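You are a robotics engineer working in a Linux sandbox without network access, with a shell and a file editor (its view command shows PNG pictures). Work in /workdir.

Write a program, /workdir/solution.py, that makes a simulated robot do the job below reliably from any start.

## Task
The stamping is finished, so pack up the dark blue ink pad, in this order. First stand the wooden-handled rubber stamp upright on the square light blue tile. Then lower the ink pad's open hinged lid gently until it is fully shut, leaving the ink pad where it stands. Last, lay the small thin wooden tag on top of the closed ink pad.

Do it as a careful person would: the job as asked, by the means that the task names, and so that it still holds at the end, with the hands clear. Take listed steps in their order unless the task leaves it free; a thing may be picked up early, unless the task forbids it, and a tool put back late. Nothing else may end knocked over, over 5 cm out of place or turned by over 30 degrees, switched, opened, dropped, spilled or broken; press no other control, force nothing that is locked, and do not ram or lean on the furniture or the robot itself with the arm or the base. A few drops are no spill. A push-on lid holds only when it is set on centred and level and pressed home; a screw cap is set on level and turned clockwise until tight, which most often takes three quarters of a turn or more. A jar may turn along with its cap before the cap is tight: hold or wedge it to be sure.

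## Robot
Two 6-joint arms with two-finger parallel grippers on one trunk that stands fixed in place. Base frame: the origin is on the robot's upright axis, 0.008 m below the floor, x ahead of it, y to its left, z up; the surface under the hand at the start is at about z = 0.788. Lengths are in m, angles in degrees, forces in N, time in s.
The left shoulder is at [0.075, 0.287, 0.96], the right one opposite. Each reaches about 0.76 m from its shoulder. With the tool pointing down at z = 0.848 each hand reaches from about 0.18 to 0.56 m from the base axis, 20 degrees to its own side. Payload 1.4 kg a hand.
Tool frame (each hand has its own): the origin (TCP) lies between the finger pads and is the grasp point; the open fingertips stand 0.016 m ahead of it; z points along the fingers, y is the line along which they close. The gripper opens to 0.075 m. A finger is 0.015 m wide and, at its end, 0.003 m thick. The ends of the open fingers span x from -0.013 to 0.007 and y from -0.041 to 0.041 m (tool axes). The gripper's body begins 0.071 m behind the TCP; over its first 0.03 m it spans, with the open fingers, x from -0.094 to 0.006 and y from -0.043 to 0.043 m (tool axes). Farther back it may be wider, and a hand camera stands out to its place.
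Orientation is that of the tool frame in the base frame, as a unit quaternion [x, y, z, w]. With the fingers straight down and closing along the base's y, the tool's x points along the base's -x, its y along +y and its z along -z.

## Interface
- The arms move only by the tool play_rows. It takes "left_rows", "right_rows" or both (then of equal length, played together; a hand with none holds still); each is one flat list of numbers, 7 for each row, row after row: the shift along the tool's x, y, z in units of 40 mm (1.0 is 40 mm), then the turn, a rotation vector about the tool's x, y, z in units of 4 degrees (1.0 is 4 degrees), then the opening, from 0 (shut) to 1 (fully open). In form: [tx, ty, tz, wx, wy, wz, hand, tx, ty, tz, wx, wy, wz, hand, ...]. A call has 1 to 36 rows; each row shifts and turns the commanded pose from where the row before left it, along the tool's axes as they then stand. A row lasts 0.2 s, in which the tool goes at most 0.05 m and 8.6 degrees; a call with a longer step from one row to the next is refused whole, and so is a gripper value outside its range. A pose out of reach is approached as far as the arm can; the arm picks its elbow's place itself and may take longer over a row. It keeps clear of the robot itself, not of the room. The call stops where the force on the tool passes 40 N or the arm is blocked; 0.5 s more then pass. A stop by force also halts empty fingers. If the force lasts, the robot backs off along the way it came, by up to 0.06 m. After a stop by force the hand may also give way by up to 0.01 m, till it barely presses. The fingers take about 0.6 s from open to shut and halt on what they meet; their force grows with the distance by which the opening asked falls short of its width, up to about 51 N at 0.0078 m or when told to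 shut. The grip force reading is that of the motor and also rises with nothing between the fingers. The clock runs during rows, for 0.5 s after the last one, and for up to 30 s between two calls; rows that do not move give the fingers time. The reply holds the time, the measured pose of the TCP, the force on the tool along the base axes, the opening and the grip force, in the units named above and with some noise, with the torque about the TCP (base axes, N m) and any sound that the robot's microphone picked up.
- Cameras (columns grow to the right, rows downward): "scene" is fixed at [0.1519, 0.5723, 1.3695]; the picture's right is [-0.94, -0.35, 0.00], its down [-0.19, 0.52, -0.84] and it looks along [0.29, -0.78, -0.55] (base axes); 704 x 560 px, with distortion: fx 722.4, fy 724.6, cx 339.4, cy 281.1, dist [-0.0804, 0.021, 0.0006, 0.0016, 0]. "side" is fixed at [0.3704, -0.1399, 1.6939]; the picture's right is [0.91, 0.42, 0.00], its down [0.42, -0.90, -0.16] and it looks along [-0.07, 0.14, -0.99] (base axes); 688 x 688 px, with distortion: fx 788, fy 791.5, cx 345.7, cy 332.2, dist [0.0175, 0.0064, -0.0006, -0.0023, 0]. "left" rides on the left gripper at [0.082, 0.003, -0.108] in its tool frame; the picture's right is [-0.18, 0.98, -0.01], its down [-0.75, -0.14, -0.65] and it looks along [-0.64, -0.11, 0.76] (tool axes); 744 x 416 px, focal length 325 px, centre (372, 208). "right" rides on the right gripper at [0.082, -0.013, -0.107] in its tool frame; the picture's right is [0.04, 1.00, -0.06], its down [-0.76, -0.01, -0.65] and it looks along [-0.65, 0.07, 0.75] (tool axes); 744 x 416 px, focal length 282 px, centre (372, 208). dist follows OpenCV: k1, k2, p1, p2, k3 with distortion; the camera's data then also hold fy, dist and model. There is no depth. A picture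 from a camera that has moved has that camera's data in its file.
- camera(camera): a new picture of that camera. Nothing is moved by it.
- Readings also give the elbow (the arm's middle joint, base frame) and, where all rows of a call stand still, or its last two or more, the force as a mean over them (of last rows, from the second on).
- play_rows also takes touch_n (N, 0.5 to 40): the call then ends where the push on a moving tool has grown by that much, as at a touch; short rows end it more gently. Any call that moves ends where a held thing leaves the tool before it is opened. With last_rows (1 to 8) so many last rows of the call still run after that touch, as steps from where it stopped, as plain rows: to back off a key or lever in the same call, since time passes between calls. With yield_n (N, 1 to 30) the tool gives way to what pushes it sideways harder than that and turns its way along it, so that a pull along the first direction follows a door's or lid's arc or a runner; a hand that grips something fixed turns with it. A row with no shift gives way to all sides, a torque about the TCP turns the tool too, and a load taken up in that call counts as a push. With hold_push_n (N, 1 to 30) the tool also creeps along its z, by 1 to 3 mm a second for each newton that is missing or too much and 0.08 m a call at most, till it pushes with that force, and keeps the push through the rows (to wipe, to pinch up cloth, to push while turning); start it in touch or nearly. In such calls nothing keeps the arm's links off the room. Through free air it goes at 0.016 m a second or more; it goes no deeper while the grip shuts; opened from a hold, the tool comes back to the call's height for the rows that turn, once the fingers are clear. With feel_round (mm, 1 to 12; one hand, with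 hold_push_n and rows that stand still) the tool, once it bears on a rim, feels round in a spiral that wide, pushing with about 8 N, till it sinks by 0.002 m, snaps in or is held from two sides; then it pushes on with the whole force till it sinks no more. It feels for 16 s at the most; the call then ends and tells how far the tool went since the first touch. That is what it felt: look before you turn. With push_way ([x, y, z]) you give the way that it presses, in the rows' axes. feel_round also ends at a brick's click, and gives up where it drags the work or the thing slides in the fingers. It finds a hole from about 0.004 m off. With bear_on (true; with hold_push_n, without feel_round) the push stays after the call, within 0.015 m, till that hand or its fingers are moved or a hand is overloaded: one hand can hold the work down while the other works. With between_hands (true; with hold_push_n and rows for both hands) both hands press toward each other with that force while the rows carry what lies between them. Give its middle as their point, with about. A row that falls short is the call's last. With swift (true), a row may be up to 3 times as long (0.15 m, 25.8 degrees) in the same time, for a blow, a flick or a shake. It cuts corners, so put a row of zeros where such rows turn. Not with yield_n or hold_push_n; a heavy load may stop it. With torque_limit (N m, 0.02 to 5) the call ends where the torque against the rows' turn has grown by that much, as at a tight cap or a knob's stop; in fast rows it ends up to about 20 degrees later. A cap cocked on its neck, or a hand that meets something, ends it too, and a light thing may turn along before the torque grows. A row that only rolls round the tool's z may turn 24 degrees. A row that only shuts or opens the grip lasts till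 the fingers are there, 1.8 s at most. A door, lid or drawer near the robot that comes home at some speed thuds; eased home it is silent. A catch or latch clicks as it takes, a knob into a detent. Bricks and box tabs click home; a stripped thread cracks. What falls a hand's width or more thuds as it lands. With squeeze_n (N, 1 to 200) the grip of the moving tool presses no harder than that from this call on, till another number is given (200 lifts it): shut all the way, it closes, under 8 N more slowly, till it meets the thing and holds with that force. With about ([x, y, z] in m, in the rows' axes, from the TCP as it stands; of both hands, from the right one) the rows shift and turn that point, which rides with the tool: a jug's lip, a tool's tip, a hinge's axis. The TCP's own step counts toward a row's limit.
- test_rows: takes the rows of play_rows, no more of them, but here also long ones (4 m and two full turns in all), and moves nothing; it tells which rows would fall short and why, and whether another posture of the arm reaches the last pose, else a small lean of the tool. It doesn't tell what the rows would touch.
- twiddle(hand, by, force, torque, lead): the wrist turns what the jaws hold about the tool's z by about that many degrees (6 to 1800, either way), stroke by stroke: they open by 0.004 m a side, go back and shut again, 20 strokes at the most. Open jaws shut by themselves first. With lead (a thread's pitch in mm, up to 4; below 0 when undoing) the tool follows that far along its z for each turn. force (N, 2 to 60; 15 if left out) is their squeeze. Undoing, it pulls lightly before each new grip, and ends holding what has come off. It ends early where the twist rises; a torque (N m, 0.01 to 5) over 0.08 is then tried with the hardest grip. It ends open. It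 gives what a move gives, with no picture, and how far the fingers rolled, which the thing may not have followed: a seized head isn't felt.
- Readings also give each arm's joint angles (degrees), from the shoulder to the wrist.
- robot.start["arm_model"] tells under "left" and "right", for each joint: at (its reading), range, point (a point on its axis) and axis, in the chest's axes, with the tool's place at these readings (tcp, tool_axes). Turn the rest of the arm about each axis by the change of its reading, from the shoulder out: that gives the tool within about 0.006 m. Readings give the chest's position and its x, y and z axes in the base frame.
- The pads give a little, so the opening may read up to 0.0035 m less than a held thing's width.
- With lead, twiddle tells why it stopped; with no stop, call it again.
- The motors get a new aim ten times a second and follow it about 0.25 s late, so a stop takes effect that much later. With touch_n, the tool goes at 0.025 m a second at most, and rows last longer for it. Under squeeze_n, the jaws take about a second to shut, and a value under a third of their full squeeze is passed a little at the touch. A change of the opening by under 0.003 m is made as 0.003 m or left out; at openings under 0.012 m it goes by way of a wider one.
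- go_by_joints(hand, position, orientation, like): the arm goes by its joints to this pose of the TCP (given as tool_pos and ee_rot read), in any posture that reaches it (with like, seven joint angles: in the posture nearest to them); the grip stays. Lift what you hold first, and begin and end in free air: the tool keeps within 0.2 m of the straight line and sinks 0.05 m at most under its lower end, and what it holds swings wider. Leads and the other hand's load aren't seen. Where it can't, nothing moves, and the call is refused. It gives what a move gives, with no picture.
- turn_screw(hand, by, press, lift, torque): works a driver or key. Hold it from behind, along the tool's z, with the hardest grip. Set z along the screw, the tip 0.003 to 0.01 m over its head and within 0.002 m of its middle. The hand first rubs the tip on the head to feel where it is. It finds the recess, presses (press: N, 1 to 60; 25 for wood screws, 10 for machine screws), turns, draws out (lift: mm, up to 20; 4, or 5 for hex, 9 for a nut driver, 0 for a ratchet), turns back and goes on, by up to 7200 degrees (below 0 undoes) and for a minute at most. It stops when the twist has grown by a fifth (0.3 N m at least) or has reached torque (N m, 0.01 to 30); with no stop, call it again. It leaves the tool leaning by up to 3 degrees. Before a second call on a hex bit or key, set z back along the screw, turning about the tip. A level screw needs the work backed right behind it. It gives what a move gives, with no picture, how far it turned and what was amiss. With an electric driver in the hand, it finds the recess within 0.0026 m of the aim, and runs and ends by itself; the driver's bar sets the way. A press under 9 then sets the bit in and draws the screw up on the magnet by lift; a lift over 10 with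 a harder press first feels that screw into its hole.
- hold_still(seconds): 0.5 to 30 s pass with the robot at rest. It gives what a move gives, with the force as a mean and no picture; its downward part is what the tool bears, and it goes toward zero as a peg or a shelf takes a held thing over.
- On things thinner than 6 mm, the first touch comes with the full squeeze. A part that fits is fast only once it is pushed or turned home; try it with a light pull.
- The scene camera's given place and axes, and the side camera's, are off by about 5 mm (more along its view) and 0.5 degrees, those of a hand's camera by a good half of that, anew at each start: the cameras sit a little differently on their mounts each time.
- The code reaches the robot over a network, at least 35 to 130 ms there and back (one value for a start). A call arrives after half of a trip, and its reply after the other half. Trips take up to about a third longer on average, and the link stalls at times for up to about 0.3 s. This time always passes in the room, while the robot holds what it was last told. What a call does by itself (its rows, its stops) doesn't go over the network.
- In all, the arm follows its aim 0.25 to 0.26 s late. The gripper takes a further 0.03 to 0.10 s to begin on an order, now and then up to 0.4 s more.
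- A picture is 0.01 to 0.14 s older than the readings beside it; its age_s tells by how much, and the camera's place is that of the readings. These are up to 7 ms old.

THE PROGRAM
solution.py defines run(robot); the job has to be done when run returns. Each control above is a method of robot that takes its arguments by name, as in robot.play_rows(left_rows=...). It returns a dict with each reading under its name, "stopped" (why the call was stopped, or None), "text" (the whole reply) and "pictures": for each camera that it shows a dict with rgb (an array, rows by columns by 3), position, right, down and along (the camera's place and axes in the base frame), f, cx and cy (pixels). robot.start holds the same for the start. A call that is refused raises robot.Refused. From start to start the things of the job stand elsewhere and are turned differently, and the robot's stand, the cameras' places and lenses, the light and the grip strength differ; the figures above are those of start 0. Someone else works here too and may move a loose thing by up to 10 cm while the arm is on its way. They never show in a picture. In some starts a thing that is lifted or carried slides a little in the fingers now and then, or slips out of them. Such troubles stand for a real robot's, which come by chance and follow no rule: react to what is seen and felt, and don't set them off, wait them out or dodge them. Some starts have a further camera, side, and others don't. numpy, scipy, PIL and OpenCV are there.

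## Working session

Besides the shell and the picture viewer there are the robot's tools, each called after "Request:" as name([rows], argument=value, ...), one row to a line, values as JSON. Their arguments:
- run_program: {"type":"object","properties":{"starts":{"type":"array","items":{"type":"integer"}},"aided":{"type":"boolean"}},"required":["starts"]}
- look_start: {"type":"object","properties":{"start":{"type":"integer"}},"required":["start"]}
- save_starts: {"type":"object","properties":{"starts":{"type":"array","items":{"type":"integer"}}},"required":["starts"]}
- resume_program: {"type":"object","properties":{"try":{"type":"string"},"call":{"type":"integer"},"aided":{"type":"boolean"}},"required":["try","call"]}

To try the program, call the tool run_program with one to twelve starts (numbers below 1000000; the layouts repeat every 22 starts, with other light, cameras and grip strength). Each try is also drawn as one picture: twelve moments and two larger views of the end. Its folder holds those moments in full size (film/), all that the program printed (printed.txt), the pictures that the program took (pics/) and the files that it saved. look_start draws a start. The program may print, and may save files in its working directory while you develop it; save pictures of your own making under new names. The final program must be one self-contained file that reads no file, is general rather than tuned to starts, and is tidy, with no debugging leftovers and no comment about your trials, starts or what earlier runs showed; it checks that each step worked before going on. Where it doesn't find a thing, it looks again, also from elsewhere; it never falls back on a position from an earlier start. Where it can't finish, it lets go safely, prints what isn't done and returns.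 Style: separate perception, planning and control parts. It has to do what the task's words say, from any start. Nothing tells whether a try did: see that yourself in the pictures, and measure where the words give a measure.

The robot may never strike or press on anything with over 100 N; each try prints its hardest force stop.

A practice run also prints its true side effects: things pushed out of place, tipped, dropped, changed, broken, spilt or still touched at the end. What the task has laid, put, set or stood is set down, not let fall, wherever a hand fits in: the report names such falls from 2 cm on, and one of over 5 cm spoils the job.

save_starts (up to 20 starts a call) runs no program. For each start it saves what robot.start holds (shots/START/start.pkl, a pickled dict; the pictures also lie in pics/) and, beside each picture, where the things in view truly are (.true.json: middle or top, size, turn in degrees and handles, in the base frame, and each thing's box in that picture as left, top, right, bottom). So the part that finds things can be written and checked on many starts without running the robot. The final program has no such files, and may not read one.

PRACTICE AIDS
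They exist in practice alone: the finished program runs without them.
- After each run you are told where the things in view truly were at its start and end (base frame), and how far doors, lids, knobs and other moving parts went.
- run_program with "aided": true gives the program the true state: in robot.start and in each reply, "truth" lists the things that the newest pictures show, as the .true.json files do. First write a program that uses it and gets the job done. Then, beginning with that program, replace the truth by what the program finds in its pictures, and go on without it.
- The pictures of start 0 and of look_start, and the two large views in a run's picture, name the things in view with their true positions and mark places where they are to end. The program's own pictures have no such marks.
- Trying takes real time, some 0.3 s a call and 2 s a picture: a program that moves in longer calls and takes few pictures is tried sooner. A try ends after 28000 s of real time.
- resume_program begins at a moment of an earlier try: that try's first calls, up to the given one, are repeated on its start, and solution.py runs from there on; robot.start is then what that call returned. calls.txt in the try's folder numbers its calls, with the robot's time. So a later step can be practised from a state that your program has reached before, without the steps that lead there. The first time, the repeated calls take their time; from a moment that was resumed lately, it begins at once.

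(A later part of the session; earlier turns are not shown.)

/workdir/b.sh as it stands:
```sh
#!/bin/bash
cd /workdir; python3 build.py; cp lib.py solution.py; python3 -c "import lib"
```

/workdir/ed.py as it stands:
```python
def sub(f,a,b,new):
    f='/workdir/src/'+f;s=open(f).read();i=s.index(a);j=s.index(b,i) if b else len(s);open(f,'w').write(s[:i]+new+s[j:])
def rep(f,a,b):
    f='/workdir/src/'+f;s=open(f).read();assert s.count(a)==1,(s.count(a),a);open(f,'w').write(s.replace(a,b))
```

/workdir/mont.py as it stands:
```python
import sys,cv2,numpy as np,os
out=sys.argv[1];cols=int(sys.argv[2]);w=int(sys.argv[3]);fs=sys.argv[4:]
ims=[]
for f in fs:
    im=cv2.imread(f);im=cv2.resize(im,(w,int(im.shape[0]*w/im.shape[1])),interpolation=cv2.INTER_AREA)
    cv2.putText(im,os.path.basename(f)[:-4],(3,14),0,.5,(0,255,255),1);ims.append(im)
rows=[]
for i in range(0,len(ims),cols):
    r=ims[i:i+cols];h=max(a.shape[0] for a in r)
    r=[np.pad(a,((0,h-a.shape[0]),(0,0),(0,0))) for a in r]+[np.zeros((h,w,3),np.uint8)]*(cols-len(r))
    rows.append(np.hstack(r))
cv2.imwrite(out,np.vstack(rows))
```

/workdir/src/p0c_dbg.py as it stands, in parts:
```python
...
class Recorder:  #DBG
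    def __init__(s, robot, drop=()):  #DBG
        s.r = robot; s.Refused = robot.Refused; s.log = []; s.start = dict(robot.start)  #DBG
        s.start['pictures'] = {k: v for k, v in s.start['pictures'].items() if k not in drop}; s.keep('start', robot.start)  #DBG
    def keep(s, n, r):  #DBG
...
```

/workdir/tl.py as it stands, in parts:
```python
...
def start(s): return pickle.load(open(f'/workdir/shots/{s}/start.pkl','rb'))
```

View /workdir/v/a.png

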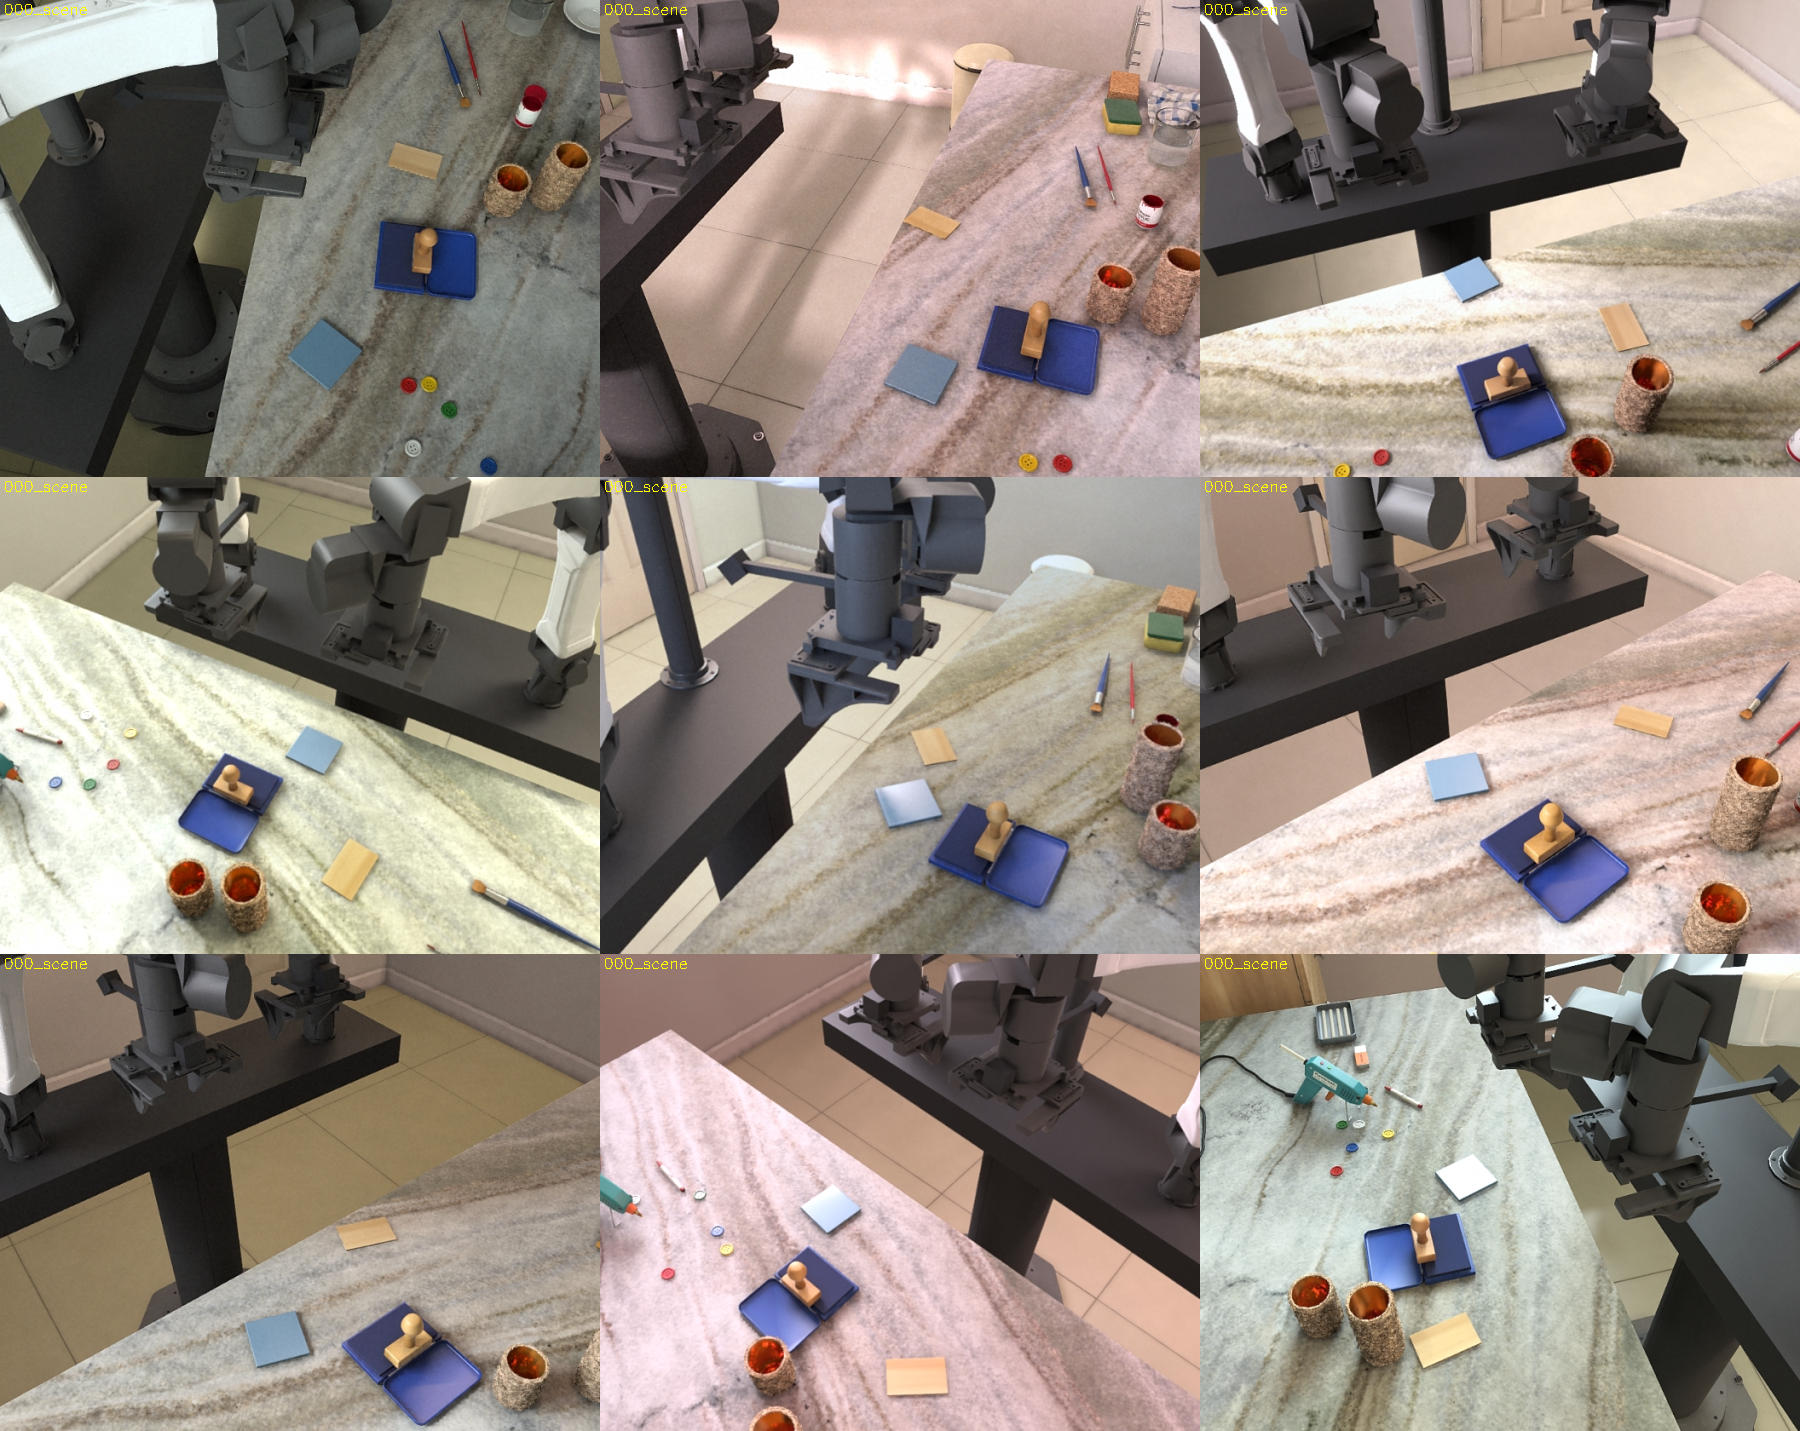

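```bash
cd /workdir && python3 s2.py 015_start13 1 shut_lid | head -c 2200; echo; echo; python3 s2.py 015_start7 1 shut_lid | head -c 2200; python3 - <<'E'
from ed import *
rep('p0c_dbg.py',"""        s.start['pictures'] = {k: v""","""        if not s.start.get('pictures') or len(s.start['pictures']) < 3: s.start['pictures'] = {k: robot.camera(camera=k)['pictures'][k] for k in ('scene', 'left', 'right')}  #DBG
        s.start['pictures'] = {k: v""")
E
./b.sh; sed -n 36,48p runs/015_start21/calls.txt | cut -c1-150; cat runs/017_start21/printed.txt | tail -5
```

```text
015_start13 
==== shut_lid clasps [[0.1 0.0 0.0 0.0 0.0] [0.0 0.0 0.0 0.0 0.0]] [(0.052 [56.8 -59.  -57.4] [-82.1 -45.4 -34.6] 93) (0.052 [58.4 49.6 -64.3] [-79.4 51.4 -32.4] 89)] look[-2.5 -0.5 2.6] refit ink pad ([0.4 -0.1 0.  0.  0.  0.3] s0.94 c0.87 lid 180.1) {stamp [.344 -0.047 .822] (-95.0 0) tile [.345 -0.048 .784] (-139.0 0) lid 180.0 tag [.331 .079 .783] (128.0 0) pad [.449 -0.076 .788] (-95.0 0)} trim 170.0 [-1.8 0.2 0.9] [-2.8 2.4 1.5] trim 170.0 [-0.2 0. 1.5] [-0.6 -2.1 2.6] {lid 173.7 pad [.45 -0.077 .788] (-95.0 0)} trim 161.0 [-2.8 0.2 1.1] [-1.5 2.6 0.3] trim 161.0 [-0.9 0.1 2.5] [-1.3 -2.2 1.6] {lid 162.3 pad [.449 -0.078 .788] (-94.0 0)} trim 151.0 [-3.4 0.3 1. ] [-0.9 1.8 -0.2] trim 151.0 [-0.4 0. 3.7] [0.6 -2.5 2. ] {lid 152.9 pad [.448 -0.077 .788] (-95.0 0)} trim 141.0 [-4.3 0.4 0.1] [-1.3 1.9 -1.4] trim 141.0 [-0.8 0.1 3.4] [-0.9 -2.1 -0.4] {lid 141.9 pad [.449 -0.078 .788] (-94.0 0)} trim 132.0 [-4.2 0.4 -0. ] [0.3 1.9 -0.2] trim 132.0 [-0.9 0.1 3.7] [-0.3 -2.8 0.4] {lid 132.9 pad [.447 -0.077 .788] (-95.0 0)} trim 122.0 [-4.7 0.4 -0.3] [-0.6 2.6 -0.4] trim 122.0 [-1.2 0.1 4.1] [-0.7 -1.9 0.6] {lid 123.9 pad [.447 -0.078 .788] (-95.0 0)} trim 112.0 [-4.4 0.4 -0.4] [0.7 2.5 -0.3] trim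 112.0 [-1.8 0.2 3.7] [-1.2 -2.5 -0.5] {lid 113.0 pad [.448 -0.078 .788] (-94.0 0)} trim 102.0 [-3.9 0.3 -0.3] [1. 2. 0.2] trim 102.0 [-2. 0.2 3.7] [-0.6 -2.4 -0.1] {lid 104.8 pad [.446 -0.077 .788] (-94.0 0)} trim 93.0 [-3.9 0.3 0.2] [0.2 1.4 0.9] trim 93.0 [-2.2 0.2 3.7] [-0.4 -2.2 0. ] {lid 96.4 pad [.445 -0.077 .788] (-95.0 0)} trim 83.0 [-3.9 0.3 0.4] [0.2 1.9 0.3] trim 83.0 [-2. 0.2 3.2] [0. -1.6 -0.7] {lid 87.6 pad [.444 -0.077 .788] (-95.0 0)} {lid 84.5 pad [.444 -0.077 .788] (-94.0 0)} 
==== shut_lid fork 3.66 (left 44 62 90 0 -0.028) look[-1.7 -2.8 -0.8] refit ink pad ([-0.1 -0.1 0.  0.  0.  -0.1] s0.94 c0.70 lid 84.9) 70 58 35 20 10 3.0 
==== shut_lid press 0.10 (right [7.5 4.4 -99.6] [-50.5 86.3 0. ] 0) refit ink pad ([-0.2 0.  0.  0.  0.  0. ] s0.94 c0.89 lid 4.3) 2 {lid 2.4} <#112  0.0 heard: click> 4 {lid -0.0} refit ink pad ([-0.  0.2 0.  0.  0.  0. ] s0.91 c0.83 lid -0.0)


015_start7 
==== shut_lid clasps [[inf inf 4.4 2.6 0.3] [inf inf inf inf 8.0]] [(0.022 [76.8 -38.1 -51.5] [-59.7 -71.5 -36.2] 8) (-0.015 [72.1 46.3 -51.5] [-69.2 46.6 -55.1] 7)] look[-5.9 -13.4 -3.] look[2.2 -0.4 2.7] look[3. 13.5 3.7] look[-11.3 -1.6 -8.6] refit ink pad ([0.1 -0.5 0.  0.  0.  0.2] s0.95 c0.85 lid 179.9) {stamp [.592 -0.046 .828] (-83.0 0) tile [.594 -0.044 .79] (172.0 0) lid 180.0 tag [.522 .252 .789] (-17.0 0) pad [.693 .041 .794] (-91.0 0)} trim 170.0 [-0.4 0.1 0.1] [-0.1 2.1 0.3] trim 170.0 [-1.7 0.6 -0.1] [-4.2 -3.3 -0.3] {lid 180.0 pad [.694 .041 .794] (-91.0 0)} trim 161.0 [0.8 -0.4 2.3] [3.2 2.6 3.9] trim 161.0 [-3.3 1.1 -0.3] [-4. -3.2 -0.6] {lid 180.0 pad [.693 .041 .794] (-91.0 0)} trim 151.0 [0.2 -0.3 2.7] [0.6 5.4 1.1] trim 151.0 [-3.4 1.1 -0. ] [-1.7 -4.4 -0.1] {lid 180.0 pad [.693 .042 .794] (-92.0 0)} trim 141.0 [0.1 -0.2 2.7] [1.6 5.5 0.8] trim 141.0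 [-3.4 1.1 0.3] [-1.2 -4.3 -0. ] trim 131.0 [0.3 -0.3 2.8] [1.7 5. 1.1] trim 131.0 [-3.4 1. 0.7] [-1.2 -4.3 -0. ] trim 122.0 [0.7 -0.4 2.8] [2.3 5.7 1.1] trim 122.0 [-3.3 1.1 0.2] [-1. -4.2 -1.6] trim 112.0 [0.4 -0.3 2.5] [1.1 6.5 0.8] trim 112.0 [-3.2 0.9 0.8] [-0.8 -4.1 0.1] {lid 180.0} trim 102.0 [-0.1 -0.2 2.6] [0.4 6. 1.5] trim 102.0 [-3.1 0.9 0.8] [-0.7 -4.1 -0.9] trim 93.0 [-0.2 -0. 2. ] [0.9 6.4 0.5] trim 93.0 [-3. 0.8 1.3] [-0.5 -4. -0.1] trim 83.0 [0.3 -0.3 2.9] [1.6 5.3 2.8] trim 83.0 [-3.1 0.8 1.1] [-0.8 -4.1 -1.3] 
==== shut_lid press 1.06 (left [74.  -30.1 -60.2] [37.6 92.6 0. ] 0) refit ink pad None SETBACK the ink pad is no longer where it was 
==== shut_lid press 1.06 (left [74.  -30.1 -60.2] [37.7 92.6 0. ] 0) refit ink pad None SETBACK the ink pad is no longer where it was 
==== shut_lid press 1.06 (left [74.  -30.1 -60.2] [37.7 92.6 0. ] 0) refit ink pad None SETBACK the ink pad is no longer where it was 
==== shut_lid press 1.06 (left [74.  -30.1 -60.2] [37.7 92.6 0. ] 0) refit ink pad None SETBACK the ink pad is no longer where it was 
==== shut_lid press 1.06 (left [74.  -30.1 -60.2] [37.7 92.6 0. ] 0) refit ink pad None SETBACK the ink pad is no longer where it was 
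==== shut_lid press 1.06 (left [74.  -30.1 -60.2] [37.7 92.6 0. ] 0) refit ink pad None SETBACK36 53.2 s play_rows
37 55.2 s play_rows
38 56.8 s play_rows
39 59.9 s play_rows
40 61.5 s play_rows
41 62.9 s play_rows
42 65.7 s play_rows
43 65.7 s camera
44 65.8 s camera
45 67.4 s camera
46 73.5 s play_rows
47 73.5 s camera
48 74.5 s camera
                 ~~~~~^^^^^^^^^^^^^^^^^^
  File "solution.py", line 1000, in __init__
    self.mounts = {arm.side: arm.read.inv() @ View(arm.side, pictures[arm.side]).given for arm in arms}
                                                             ~~~~~~~~^^^^^^^^^^
KeyError: 'left'
```

Request:
resume_program(try="015_start21", call=42, aided=true)

```text
start 21: the program ran to its end; ended at 126 s after 43 calls; force stops 0; side effects: none; picture: runs/018_start21/film.png
truly, at the start (base frame, m): rubber stamp middle [0.498, -0.098, 0.826], turned -95.0 degrees; drip tile middle [0.397, -0.217, 0.78], turned 15.0 degrees; ink pad lid middle [0.544, -0.102, 0.78], turned to 180.0 degrees (shut 0.0, open 180.0); wooden tag middle [0.509, 0.045, 0.779], turned 7.0 degrees; ink pad middle [0.471, -0.096, 0.784], turned -95.0 degrees; button middle [0.493, -0.359, 0.779], turned -63.0 degrees; tall jute-wrapped can middle [0.586, 0.028, 0.834], turned -75.0 degrees; crayon middle [0.446, -0.447, 0.781], turned -58.0 degrees; button middle [0.557, -0.347, 0.779], turned -34.0 degrees; button middle [0.591, -0.302, 0.779], turned -119.0 degrees; button middle [0.535, -0.4, 0.779], turned 53.0 degrees; short jute-wrapped can middle [0.654, -0.038, 0.813], turned -90.0 degrees; button middle [0.563, -0.41, 0.779], turned -14.0 degrees; hot glue gun middle [0.571, -0.463, 0.83], turned 141.0 degrees
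truly, at the end (base frame, m): rubber stamp middle [0.395, -0.219, 0.818], turned -89.0 degrees; drip tile middle [0.397, -0.217, 0.78], turned 15.0 degrees; ink pad lid middle [0.554, -0.108, 0.78], turned to 180.0 degrees (shut 0.0, open 180.0); wooden tag middle [0.509, 0.045, 0.779], turned 7.0 degrees; ink pad middle [0.482, -0.12, 0.784], turned -81.0 degrees; tall jute-wrapped can middle [0.586, 0.028, 0.834], turned -75.0 degrees; short jute-wrapped can middle [0.654, -0.038, 0.813], turned -90.0 degrees; button middle [0.591, -0.302, 0.779], turned -119.0 degrees; button middle [0.557, -0.347, 0.779], turned -34.0 degrees; button middle [0.493, -0.359, 0.779], turned -63.0 degrees; button middle [0.535, -0.4, 0.779], turned 53.0 degrees; button middle [0.563, -0.41, 0.779], turned -14.0 degrees; crayon middle [0.446, -0.447, 0.781], turned -58.0 degrees; glue gun trigger middle [0.567, -0.459, 0.813], turned to -0.0 degrees (shut 0.0, open 24.0); hot glue gun middle [0.571, -0.463, 0.83], turned 141.0 degrees; red paint pot middle [0.714, 0.2, 0.8], turned -80.0 degrees
truly, parts that move: ink pad lid turns from 0 (shut) to 180 (open) degrees: 180 at the start, 180 to 180 on the way, 180 at the end; glue gun trigger turns from 0 (shut) to 24 (open) degrees: -0 at the start, -0 to -0 on the way, -0 at the end; loaded hot glue stick slides from 0 (shut) to 46 (open) mm: 0 at the start, 0 to 0 on the way, 0 at the end
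```

Request:
resume_program(try="015_start7", call=40, aided=true)

```text
start 7: the program ran to its end; ended at 119 s after 44 calls; force stops 0; side effects: none; picture: runs/019_start7/film.png
truly, at the start (base frame, m): rubber stamp middle [0.719, 0.041, 0.835], turned -90.0 degrees; drip tile middle [0.594, -0.044, 0.79], turned 172.0 degrees; ink pad lid middle [0.766, 0.041, 0.79], turned to 180.0 degrees (shut 0.0, open 180.0); wooden tag middle [0.522, 0.252, 0.789], turned -17.0 degrees; ink pad middle [0.693, 0.041, 0.794], turned -90.0 degrees
truly, at the end (base frame, m): rubber stamp middle [0.592, -0.04, 0.828], turned -93.0 degrees; drip tile middle [0.594, -0.044, 0.79], turned 172.0 degrees; ink pad lid middle [0.757, 0.036, 0.79], turned to 180.0 degrees (shut 0.0, open 180.0); wooden tag middle [0.522, 0.252, 0.789], turned -17.0 degrees; ink pad middle [0.685, 0.048, 0.794], turned -99.0 degrees; short jute-wrapped can middle [0.806, 0.142, 0.82], turned -93.0 degrees; button middle [0.742, -0.124, 0.789], turned -43.0 degrees; button middle [0.779, -0.113, 0.789], turned -97.0 degrees; tall jute-wrapped can middle [0.88, 0.143, 0.845], turned -44.0 degrees; button middle [0.814, -0.161, 0.789], turned 7.0 degrees; button middle [0.713, -0.223, 0.789], turned 81.0 degrees; button middle [0.785, -0.262, 0.789], turned 24.0 degrees; red paint pot middle [0.857, 0.365, 0.81], turned -45.0 degrees; wide blue brush middle [0.743, 0.466, 0.793], turned -76.0 degrees; glue brush middle [1.072, 0.156, 0.791], turned -139.0 degrees; hot glue gun middle [0.861, -0.348, 0.839], turned 90.0 degrees
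truly, parts that move: ink pad lid turns from 0 (shut) to 180 (open) degrees: 180 at the start, 180 to 180 on the way, 180 at the end
```

```bash
cd /workdir && python3 s2.py 018_start21 1 shut_lid | head -c 1500; echo; python3 s2.py 019_start7 1 shut_lid | head -c 1500; ls runs/018_start21/pics/*.png | tail -3; python3 mont.py v/a.png 3 700 $(ls runs/018_start21/pics/*.png | tail -3) $(ls runs/019_start7/pics/*.png | tail -3) && echo ok
```

```text
018_start21 
==== shut_lid clasps [[9.0 7.6 5.9 4.5 0.7] [0.6 0.6 0.6 0.7 0.9]] [(-0.015 [66.2 -48.3 -57.4] [-74.9 -40.2 -52.7] 91) (0.032 [45.6 34.8 -81.9] [-82.5 51.  -24.2] 110)] look[-3.6 5.4 -0.7] look[-3.1 -2.9 -0.1] refit ink pad ([-0.1 -0.5 0.  0.  0.  0.2] s0.91 c0.84 lid 180.0) {stamp [.395 -0.219 .818] (-89.0 0) tile [.397 -0.217 .78] (15.0 0) lid 180.0 tag [.509 .045 .779] (7.0 0) pad [.474 -0.099 .784] (-91.0 0)} trim 170.0 [-3.8 -1.3 -0.1] [-8.3 4.1 -0.4] trim 170.0 [-1. -0.4 -0.4] [-0.6 -4. -0.5] {lid 180.0 pad [.476 -0.101 .785] (-88.0 1)} trim 160.0 [-2.3 -0.9 -1.7] [-2.1 14.3 -4.1] trim 160.0 [-1.3 -0.6 -1.5] [3.5 -12.3 -0.7] {lid 180.0 pad [.481 -0.116 .784] (-80.0 0)} trim 150.0 [-1. -0.8 -3.5] [-2.5 15.1 -5.1] trim 150.0 [-1.7 -0.9 -2.9] [3.3 -13.4 -0.5] {lid 180.0 pad [.481 -0.118 .784] (-81.0 0)} trim 140.0 [-1.2 -1.2 -5.4] [-5.7 17.3 -6.7] trim 140.0 [-2.2 -1. -2.8] [3. -13. 2.7] {lid 180.0 pad [.482 -0.119 .784] (-81.0 0)} trim 130.0 [-1.5 -1.6 -6.6] [-5.3 18.2 -6.4] trim 130.0 [-1.8 -0.9 -2.7] [4.3 -13.8 3.4] trim 120.0 [-1.8 -1.8 -7.1] [-4.7 17.7 -5.8] trim 120.0 [-2.2 -1.1 -3.3] [2.4 -14. 2.7] trim 110.0 [-2.2 -1.9 -7.2] [-4. 18.1 -5.5] trim 110.0 [-3.1 -1.4 -3.6] [1. -14.4 3.7] trim 100.0 [-2.9 -1.9 -6.9] [-3.6 17.9 -5.2] trim 100.0 [-2. -1.2 -3.6] [3.9 -14.3 4.7] trim 90.0 [-3.4 -1.8 -6.4] [-2.3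 18.6 -5.2] trim 90.0 [-1.2 -1. -3.1] [2.6 -15. 5.8] {pad [.482 -0.12 .784] (-81.0 0)} trim 80.0 [-2.6 -1.5 -5.7] [0.6 19. -5. ] trim 80.0 [-0.7 -1.1 -3.3
019_start7 
==== shut_lid clasps [[inf inf 3.8 2.3 0.2] [inf inf inf inf 7.7]] [(0.022 [76.8 -38.1 -51.5] [-59.8 -71.5 -36.2] 11) (-0.015 [72.1 46.3 -51.5] [-69.3 46.5 -55.1] 9)] look[-8. -9.5 -4.2] look[-0.5 -1.6 8.8] look[0.1 11.8 2.3] look[-19. -3.6 -7.] refit ink pad ([0.1 -0.9 0.  0.  0.  0.2] s0.95 c0.85 lid 179.9) {stamp [.596 -0.042 .828] (-84.0 0) tile [.594 -0.044 .79] (172.0 0) lid 180.0 tag [.522 .252 .789] (-17.0 0) pad [.693 .041 .794] (-92.0 0)} trim 170.0 [-0.2 -0. 1.7] [1.6 5.6 3.1] trim 170.0 [-3.4 1.3 -4.4] [-10. -10.7 -7.8] {lid 180.0 pad [.692 .04 .794] (-94.0 0)} trim 160.0 [-0.1 -0.3 5.2] [2.4 6.3 6.2] trim 160.0 [-6.6 2.7 -8. ] [-9.7 -11.2 -8.2] {lid 180.0 pad [.691 .04 .794] (-94.0 0)} trim 150.0 [-0.4 -0.2 5.4] [2.9 11. 1.6] trim 150.0 [-7.2 3.3 -8. ] [-6.4 -15.4 -7.7] {stamp [.595 -0.04 .829] (-85.0 3) lid 180.0 pad [.689 .044 .794] (-96.0 0)} trim 140.0 [-1.1 0.1 4.8] [2.4 12. 0.6] trim 140.0 [-7.7 3.8 -8. ] [-5.9 -15.3 -7.4] {lid 180.0 pad [.688 .045 .794] (-97.0 0)} trim 130.0 [-0.8 0. 4.7] [4.1 12.4 2. ] trim 130.0 [-7.9 4.4 -8. ] [-5.2 -16. -8.2] {stamp [.594 -0.04 .829] (-86.0 3) lid 180.0} trim 120.0 [-0.6 -0. 4.6] [3.5 11.9 2.1] trim 120.0 [-8. 5.2 -8. ] [-5.4 -16.2 -8.4] {stamp [.595 -0.04 .829] (-87.0 3) lid 180.0 pad [.688 .046 .794] (-97.0 0)} trim 110.0 [-1. 0. 5.] [2.3 12.7 3.4] trim 110.0 [-8. 5.8 -8. ] [-5. -17.3 -8.6] {stamp [.594 -0.039 .829] (-87.0 4) pad [.687 .047 .794] (-97.0 0)} trim 100.0 [-0.9 -0. 5.2] [3. 14.2 3.5] trim 100runs/018_start21/pics/086_scene.png
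runs/018_start21/pics/087_left.png
runs/018_start21/pics/088_right.png
ok
```

View /workdir/v/a.png

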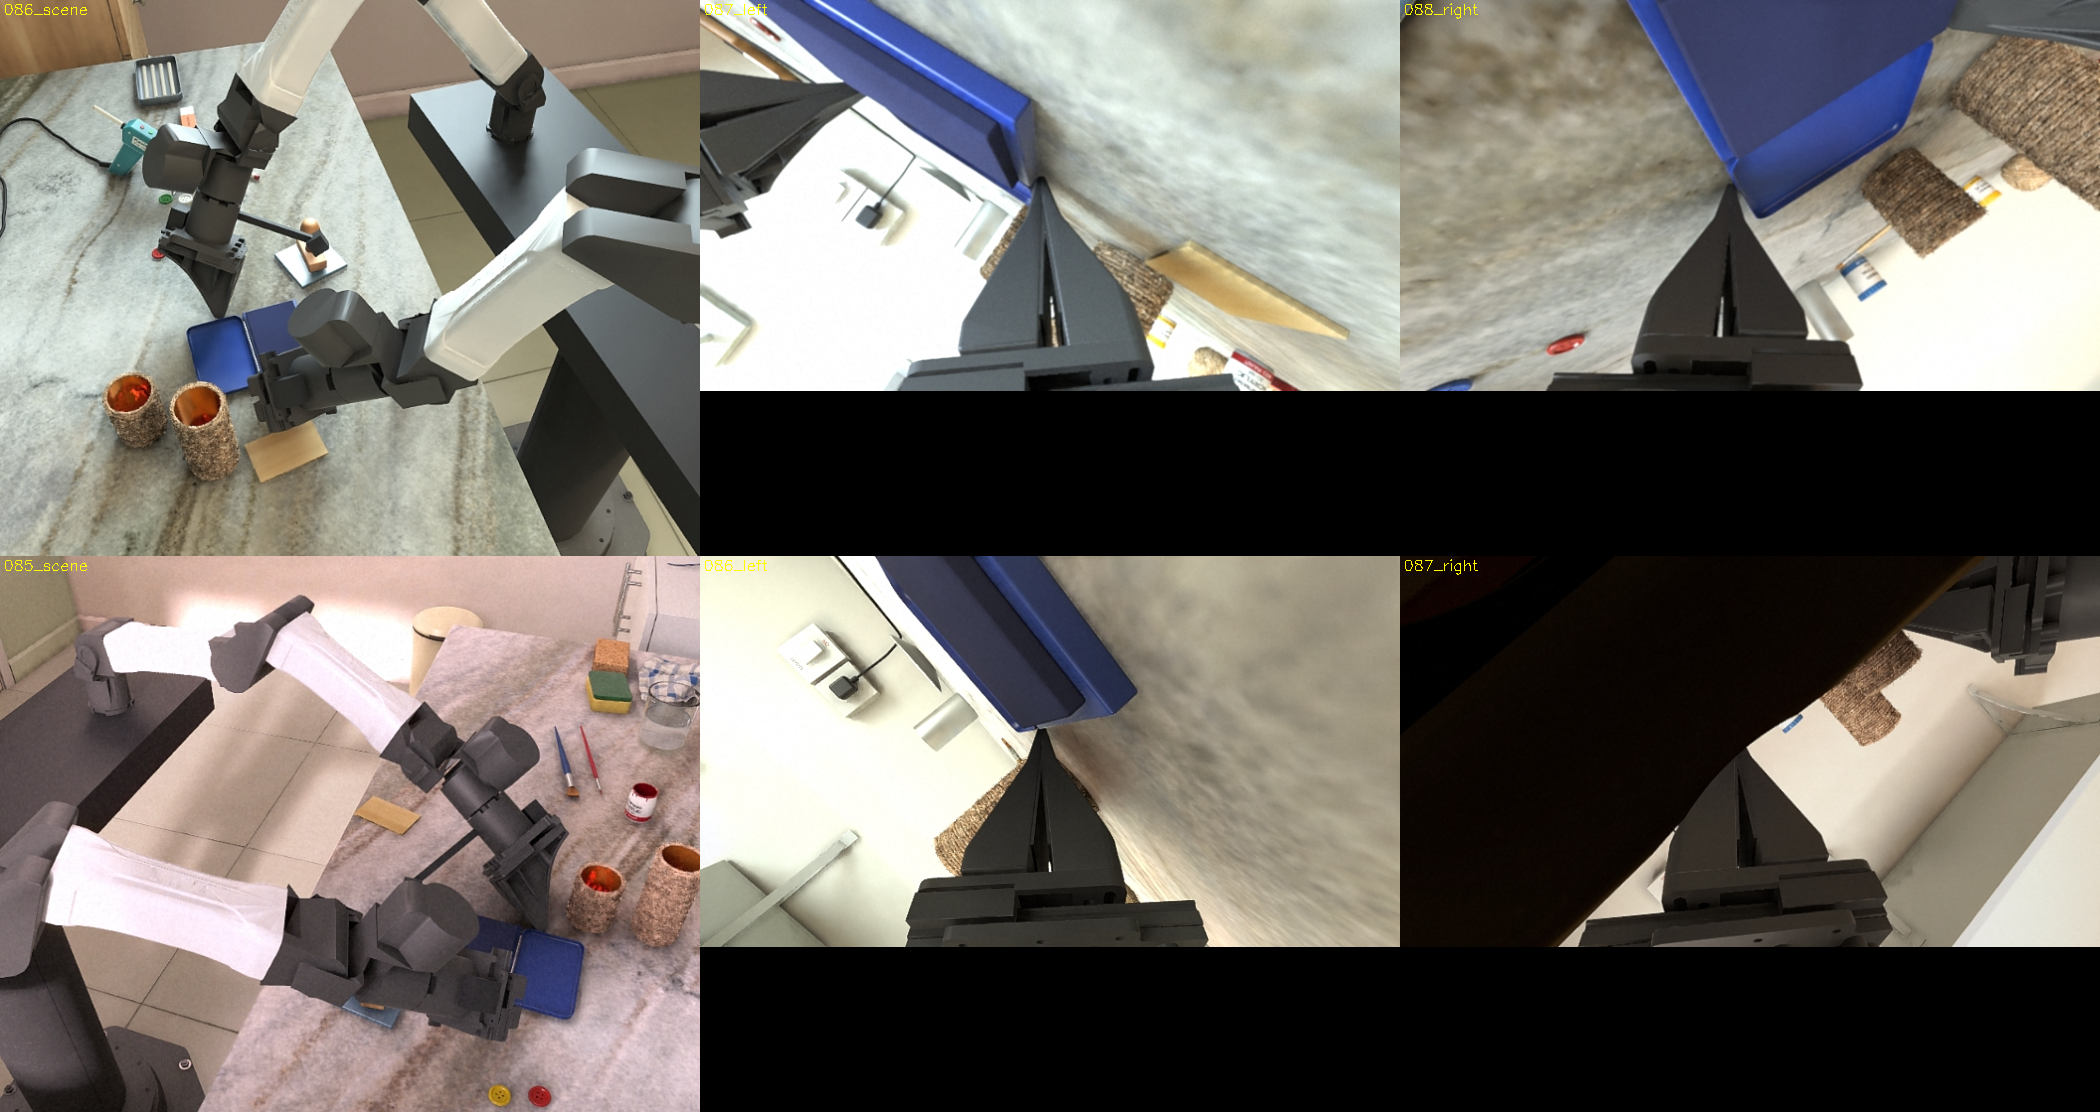

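```bash
cd /workdir && python3 s2.py 019_start7 2 shut_lid | head -c 3800; echo; echo; python3 s2.py 018_start21 2 shut_lid | head -c 2800; cat rp.py
```

```text
019_start7 
==== shut_lid clasps [[inf inf 3.8 2.3 0.2] [inf inf inf inf 7.7]] [(0.022 [76.8 -38.1 -51.5] [-59.8 -71.5 -36.2] 11) (-0.015 [72.1 46.3 -51.5] [-69.3 46.5 -55.1] 9)] 
t 85.1 #14 l 21 [738. 121.6 927.4] F [15.2 -1.9 -0.7] gap 0.0 
t 85.1 #14 r 21 [703.4 -37. 932.1] F [9.4 3.8 -0.4] gap 0.0 miss [0.3 -0.4 -6.4 0.4 0.2 -0.2] miss [-0.1 -0.6 -2.2 -0.1 0.3 -0.2] look left (242 228 0.1) True [-8. -9.5 -4.2 0. 1. -1. ] look right (317 297 0.09) True [-0.5 -1.6 8.8 -1.3 -0.5 0.4] 
t 88.9 #17 l 7 [737.9 123.4 846.8] F [9.1 -1.3 -1.5] gap 0.0 
t 88.9 #17 r 7 [704.8 -37.2 857.8] F [-1.1 -0.9 -0.3] gap 0.0 miss [0.1 1.5 -6.1 0.1 0.6 0.1] miss [1.3 -0.6 3.8 0.2 -0.2 -0.1] look left (249 232 0.13) True [0.1 11.8 2.3 0.1 -0.2 0.7] look right (273 259 0.11) True [-19. -3.6 -7. -0.2 -0.3 0.3] 
t 92.6 #20 l 7 [739.4 122.6 823.5] F [5.3 -0.6 0.3] gap 0.0 
t 92.6 #20 r 7 [704. -35.1 829.4] F [-5. -1.5 -0.3] gap 0.0 miss [1.6 0.6 0.5 0.2 -0.2 0.1] miss [0.6 1.5 5.4 0.4 -0.4 -0.1] look left (306 275 0.17) True [0.2 0.5 0.7 -0. -0.1 0.1] look right (301 273 0.14) True [-2.3 -0.5 0.4 -0. -0. 0. ] refit ink pad ([0.1 -0.9 0.  0.  0.  0.2] s0.95 c0.85 lid 179.9) 
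t 96.5 #24 l 10 [738.5 114.9 802.2] F [0.2 -0.2 0.1] gap 0.0 
t 96.5 #24 r 10 [704.1 -30.8 806.7] F [-3. -1.1 -1. ] gap 0.0 miss [0.9 0.6 -1. 0.2 0. 0.2] miss [0.4 -0.4 2.6 0.2 -0.3 0.1] 
t 97.8 #25 r 4 [703.9 -30.4 806.7] F [-7.4 -2.9 0.5] gap 0.0 miss [0.3 -0. 2.6 -0. -0.1 -0. ] 
t 99.2 #26 r 4 [704.4 -30.3 807.3] F [-1.3 -0.3 -0.3] gap 0.0 miss [0.7 0.1 3.3 0. -0.3 -0. ] 
t 101.8 #27 l 10 [738.3 104.6 802.6] F [9. -0.9 -2. ] gap 0.0 
t 101.8 #27 r 10 [715.1 -14.8 811.2] F [-8.7 -4.4 2.8] gap 0.0 miss [5.7 10.6 -0.5 0.8 -0.4 1.5] miss [6.4 -4.6 7.2 0.1 -1.4 -1. ] {stamp [.596 -0.042 .828] (-84.0 0) tile [.594 -0.044 .79] (172.0 0) lid 180.0 tag [.522 .252 .789] (-17.0 0) pad [.693 .041 .794] (-92.0 0)} 
t 103.3 #31 l 4 [736.5 103.6 803.9] F [14.7 -2.1 -4.6] gap 0.0 
t 103.3 #31 r 4 [713.7 -14.7 811.8] F [-2.3 -2. -0.7] gap 0.0 miss [3.5 9.6 -2.5 0.7 0.2 1. ] miss [5. -4.5 7.3 -0.1 -0.9 -0.8] trim 170.0 [-0.2 -0. 1.7] [1.6 5.6 3.1] trim 170.0 [-3.4 1.3 -4.4] [-10. -10.7 -7.8] {lid 180.0 pad [.692 .04 .794] (-94.0 0)} 
t 104.7 #32 l 4 [735.3 102.9 804.7] F [7.6 -0.8 -2.8] gap 0.0 
t 104.7 #32 r 4 [713.4 -14.2 812.2] F [10.1 2.1 -1.5] gap 0.0 miss [2.8 8.8 -6.9 0.7 0.4 1.1] miss [8.1 -5.2 11.5 0.4 -1.7 -1.2] trim 160.0 [-0.1 -0.3 5.2] [2.4 6.3 6.2] trim 160.0 [-6.6 2.7 -8. ] [-9.7 -11.2 -8.2] {lid 180.0 pad [.691 .04 .794] (-94.0 0)} 
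t 106.0 #33 l 4 [733.9 98.2 813.1] F [10.3 -1.4 -1.8] gap 0.0 
t 106.0 #33 r 4 [710. -10. 811.8] F [9.1 1.6 -1.5] gap 0.0 miss [2.1 4.4 -5.1 0.7 0.2 0.7] miss [8. -2.4 14.1 0.3 -1.9 -1.1] trim 150.0 [-0.4 -0.2 5.4] [2.9 11. 1.6] trim 150.0 [-7.2 3.3 -8. ] [-6.4 -15.4 -7.7] {stamp [.595 -0.04 .829] (-85.0 3) lid 180.0 pad [.689 .044 .794] (-96.0 0)} 
t 107.4 #34 l 4 [732.8 97.2 817.6] F [14.7 -3.3 -4.6] gap 0.0 
t 107.4 #34 r 4 [709.6 -10.1 811.4] F [8.2 2.1 -1.6] gap 0.0 miss [2.7 3.4 -3.9 0.6 -0.1 0.6] miss [8.4 -3.1 13.2 0.3 -1.9 -1.1] trim 140.0 [-1.1 0.1 4.8] [2.4 12. 0.6] trim 140.0 [-7.7 3.8 -8. ] [-5.9 -15.3 -7.4] {lid 180.0 pad [.688 .045 .794] (-97.0 0)} 
t 108.8 #35 l 4 [728.9 96.8 819.4] F [12.2 -3.4 -3.1] gap 0.0 
t 108.8 #35 r 4 [708.9 -9.4 812.3] F [9.2 1.9 -1.2] gap 0.0 miss [1.4 2.7 -4.3 0.7 0.1 0.5] miss [8.5 -3. 13.7 0.3 -1.9 -1.1] trim 130.0 [-0.8 0. 4.7] [4.1 12.4 2. ] trim 130.0 [-7.9 4.4 -8. ] [-5.2 -16. -8.2] {stamp [.594 -0.04 .829] (-86.0 3) lid 180.0} 
t 110.1 #36 l 4 [726.8 97.3 822.1] F [14.3 -2.9 -3.8] gap 0.0 
t 110.1 #36 r 4 [709.1 -9.2 812.4] F [6. 1.4 -1. ] gap 0.0 miss [1.4 3.3 -3.9 0.7 0.1 0.5] miss [9.3 -3.5 13.4 0.5 -2.2 -1.1] trim 120.0 [-0.6 -0. 4.6] [3.5 11.9 2.1] trim 120.0 [-8. 5.2 -8. ] [-5.4 -16.2 -8.4] {stamp [

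018_start21 
==== shut_lid clasps [[9.0 7.6 5.9 4.5 0.7] [0.6 0.6 0.6 0.7 0.9]] [(-0.015 [66.2 -48.3 -57.4] [-74.9 -40.2 -52.7] 91) (0.032 [45.6 34.8 -81.9] [-82.5 51.  -24.2] 110)] 
t 93.7 #14 l 17 [491. -17.1 926.9] F [-0.1 -0.3 0. ] gap 0.0 
t 93.7 #14 r 17 [529.7 -179.3 925.8] F [5.9 -0.3 1.5] gap 0.0 miss [-0.6 1. 3.8 0.1 -0.2 0. ] miss [0.6 -1. 1.1 -0.1 -0.4 -0.2] look left (206 185 0.13) True [-3.6 5.4 -0.7 0.3 0.3 0.1] look right (271 265 0.07) True [-3.1 -2.9 -0.1 -0.3 0.4 -0. ] 
t 97.8 #17 l 7 [491.8 -19.7 846.7] F [3. -0.9 0.1] gap 0.0 
t 97.8 #17 r 7 [528.7 -177.8 846.4] F [-2.6 -0.1 0.2] gap 0.0 miss [0.2 -1.6 4. -0.1 -0.4 -0.2] miss [-0.4 0.4 1.9 0.1 -0.3 -0.2] look left (208 157 0.14) True [0. 0.3 0.2 0.1 0.1 0. ] look right (236 228 0.09) True [0.4 -0.6 1.4 -0.1 -0. -0.1] 
t 101.3 #20 l 7 [489.8 -18.4 812.3] F [-2.3 1.9 -1.3] gap 0.0 
t 101.3 #20 r 7 [527.5 -177. 814.7] F [4.5 -0.6 -1.2] gap 0.0 miss [-1.8 -0.3 -0.4 -0.1 0.1 0.1] miss [-1.6 1.2 0.2 0.1 0.2 0.2] look left (219 185 0.16) True [0. 0.3 -0.5 0. 0. 0. ] look right (197 190 0.1) True [0.9 -0.5 0.4 0. -0.1 -0. ] refit ink pad ([-0.1 -0.5 0.  0.  0.  0.2] s0.91 c0.84 lid 180.0) 
t 105.1 #24 l 9 [489.1 -24.1 792.7] F [1.3 -0.5 -1.8] gap 0.0 
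t 105.1 #24 r 9 [528.1 -171.2 794.2] F [0.4 -0.3 -1.8] gap 0.0 miss [-1.7 1.3 0. 0.2 0.2 0.1] miss [-1.9 0.5 -0.3 0.3 0.3 0.1] 
t 106.4 #25 l 4 [491.1 -25.2 793.9] F [0.3 -0.6 -2.2] gap 0.0 
t 106.4 #25 r 4 [530. -171.8 795. ] F [2.6 -1. -1.6] gap 0.0 miss [0.3 0.2 1.2 -0.1 -0.1 -0.1] miss [0.1 -0.1 0.5 0.1 -0. -0.1] 
t 108.8 #26 l 9 [498.2 -33.6 792. ] F [-5.8 7.3 4.8] gap 0.0 
t 108.8 #26 r 9 [530.8 -162.1 795.3] F [4. -2.5 -1.5] gap 0.0 miss [2.8 11.9 -0.7 0.9 0.2 1.4] miss [5.5 -10.6 0.8 -1.9 -0.7 -1.4] {stamp [.395 -0.219 .818] (-89.0 0) tile [.397 -0.217 .78] (15.0 0) lid 180.0 tag [.509 .045 .779] (7.0 0) pad [.474 -0.099 .784] (-91.0 0)} 
t 110.3 #30 l 4 [498.7 -34.4 793.1] F [1.2 1.5 1.7] gap 0.0 
t 110.3 #30 r 4 [531.2 -162.7 800.5] F [-2.7 -2.1 -0.4] gap 0.0 miss [3.2 11.1 -0.3 1.2 0.3 1.4] miss [5.6 -11.1 1.2 -1.8 -1.1 -1.4] trim 170.0 [-3.8 -1.3 -0.1] [-8.3 4.1 -0.4] trim 170.0 [-1. -0.4 -0.4] [-0.6 -4. -0.5] {lid 180.0 pad [.476 -0.101 .785] (-88.0 1)} 
t 111.7 #31 l 4 [492.5 -44.7 796.7] F [3.6 -2.3 -2.3] gap 0.0 
t 111.7 #31 r 4 [526.4 -154.3 806.3] F [2.6 -0.1 -1.9] gap 0.0 miss [0.9 2.1 2.6 0.4 -0.4 0.7] miss [2.5 -2.4 2.6 -0.7 -0.8 -0.4] trim 160.0 [-2.3 -0.9 -1.7] [-2.1 14.3 -4.1] trim 160.0 [-1.3 -0.6 -1.5] [3.5 -12.3 -0.7] {lid 180.0 pad [.481 -0.116 .784] (-80.0 0)} 
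t 113.1 #32 l 4 [492.8 -45.5 797.8] F [0.5 0.5 -1.5] gap 0.0 
t 113.1 #32 r 4 [524.9 -153.1 811.5] F [3.4 0.4 -3. ] gap 0.0 miss [0. 0.9 4.6 0.1 -0.3 0.3] miss [2.7 -1.2 4.2 -0.4 -1.1 -0.3] trim 150.0 [-1. -0.8 -3.5] [-2.5 15.1 -5.1] trim 150.0 [-1.7 -0.9import pickle,glob,numpy as np
from PIL import Image
def load(d):
    L=[];f=open(d+'/log.pkl','rb')
    while 1:
        try: L.append(pickle.load(f))
        except EOFError: break
    files={n:sorted(glob.glob(f'{d}/pics/*_{n}.png')) for n in('scene','side','left','right')}
    for n,r in L:
        for k,p in r['pictures'].items():
            p['file']=files[k].pop(0);p['rgb']=np.array(Image.open(p['file']).convert('RGB'))
    return L
class Fake:
    class Refused(Exception): pass
    def __init__(s,d): s.L=load(d);s.start=s.L[0][1];s.i=0
    def __getattr__(s,n):
        def call(**k):
            s.i+=1;assert s.L[s.i][0]==n,(s.i,n,s.L[s.i][0]);return s.L[s.i][1]
        return call
```

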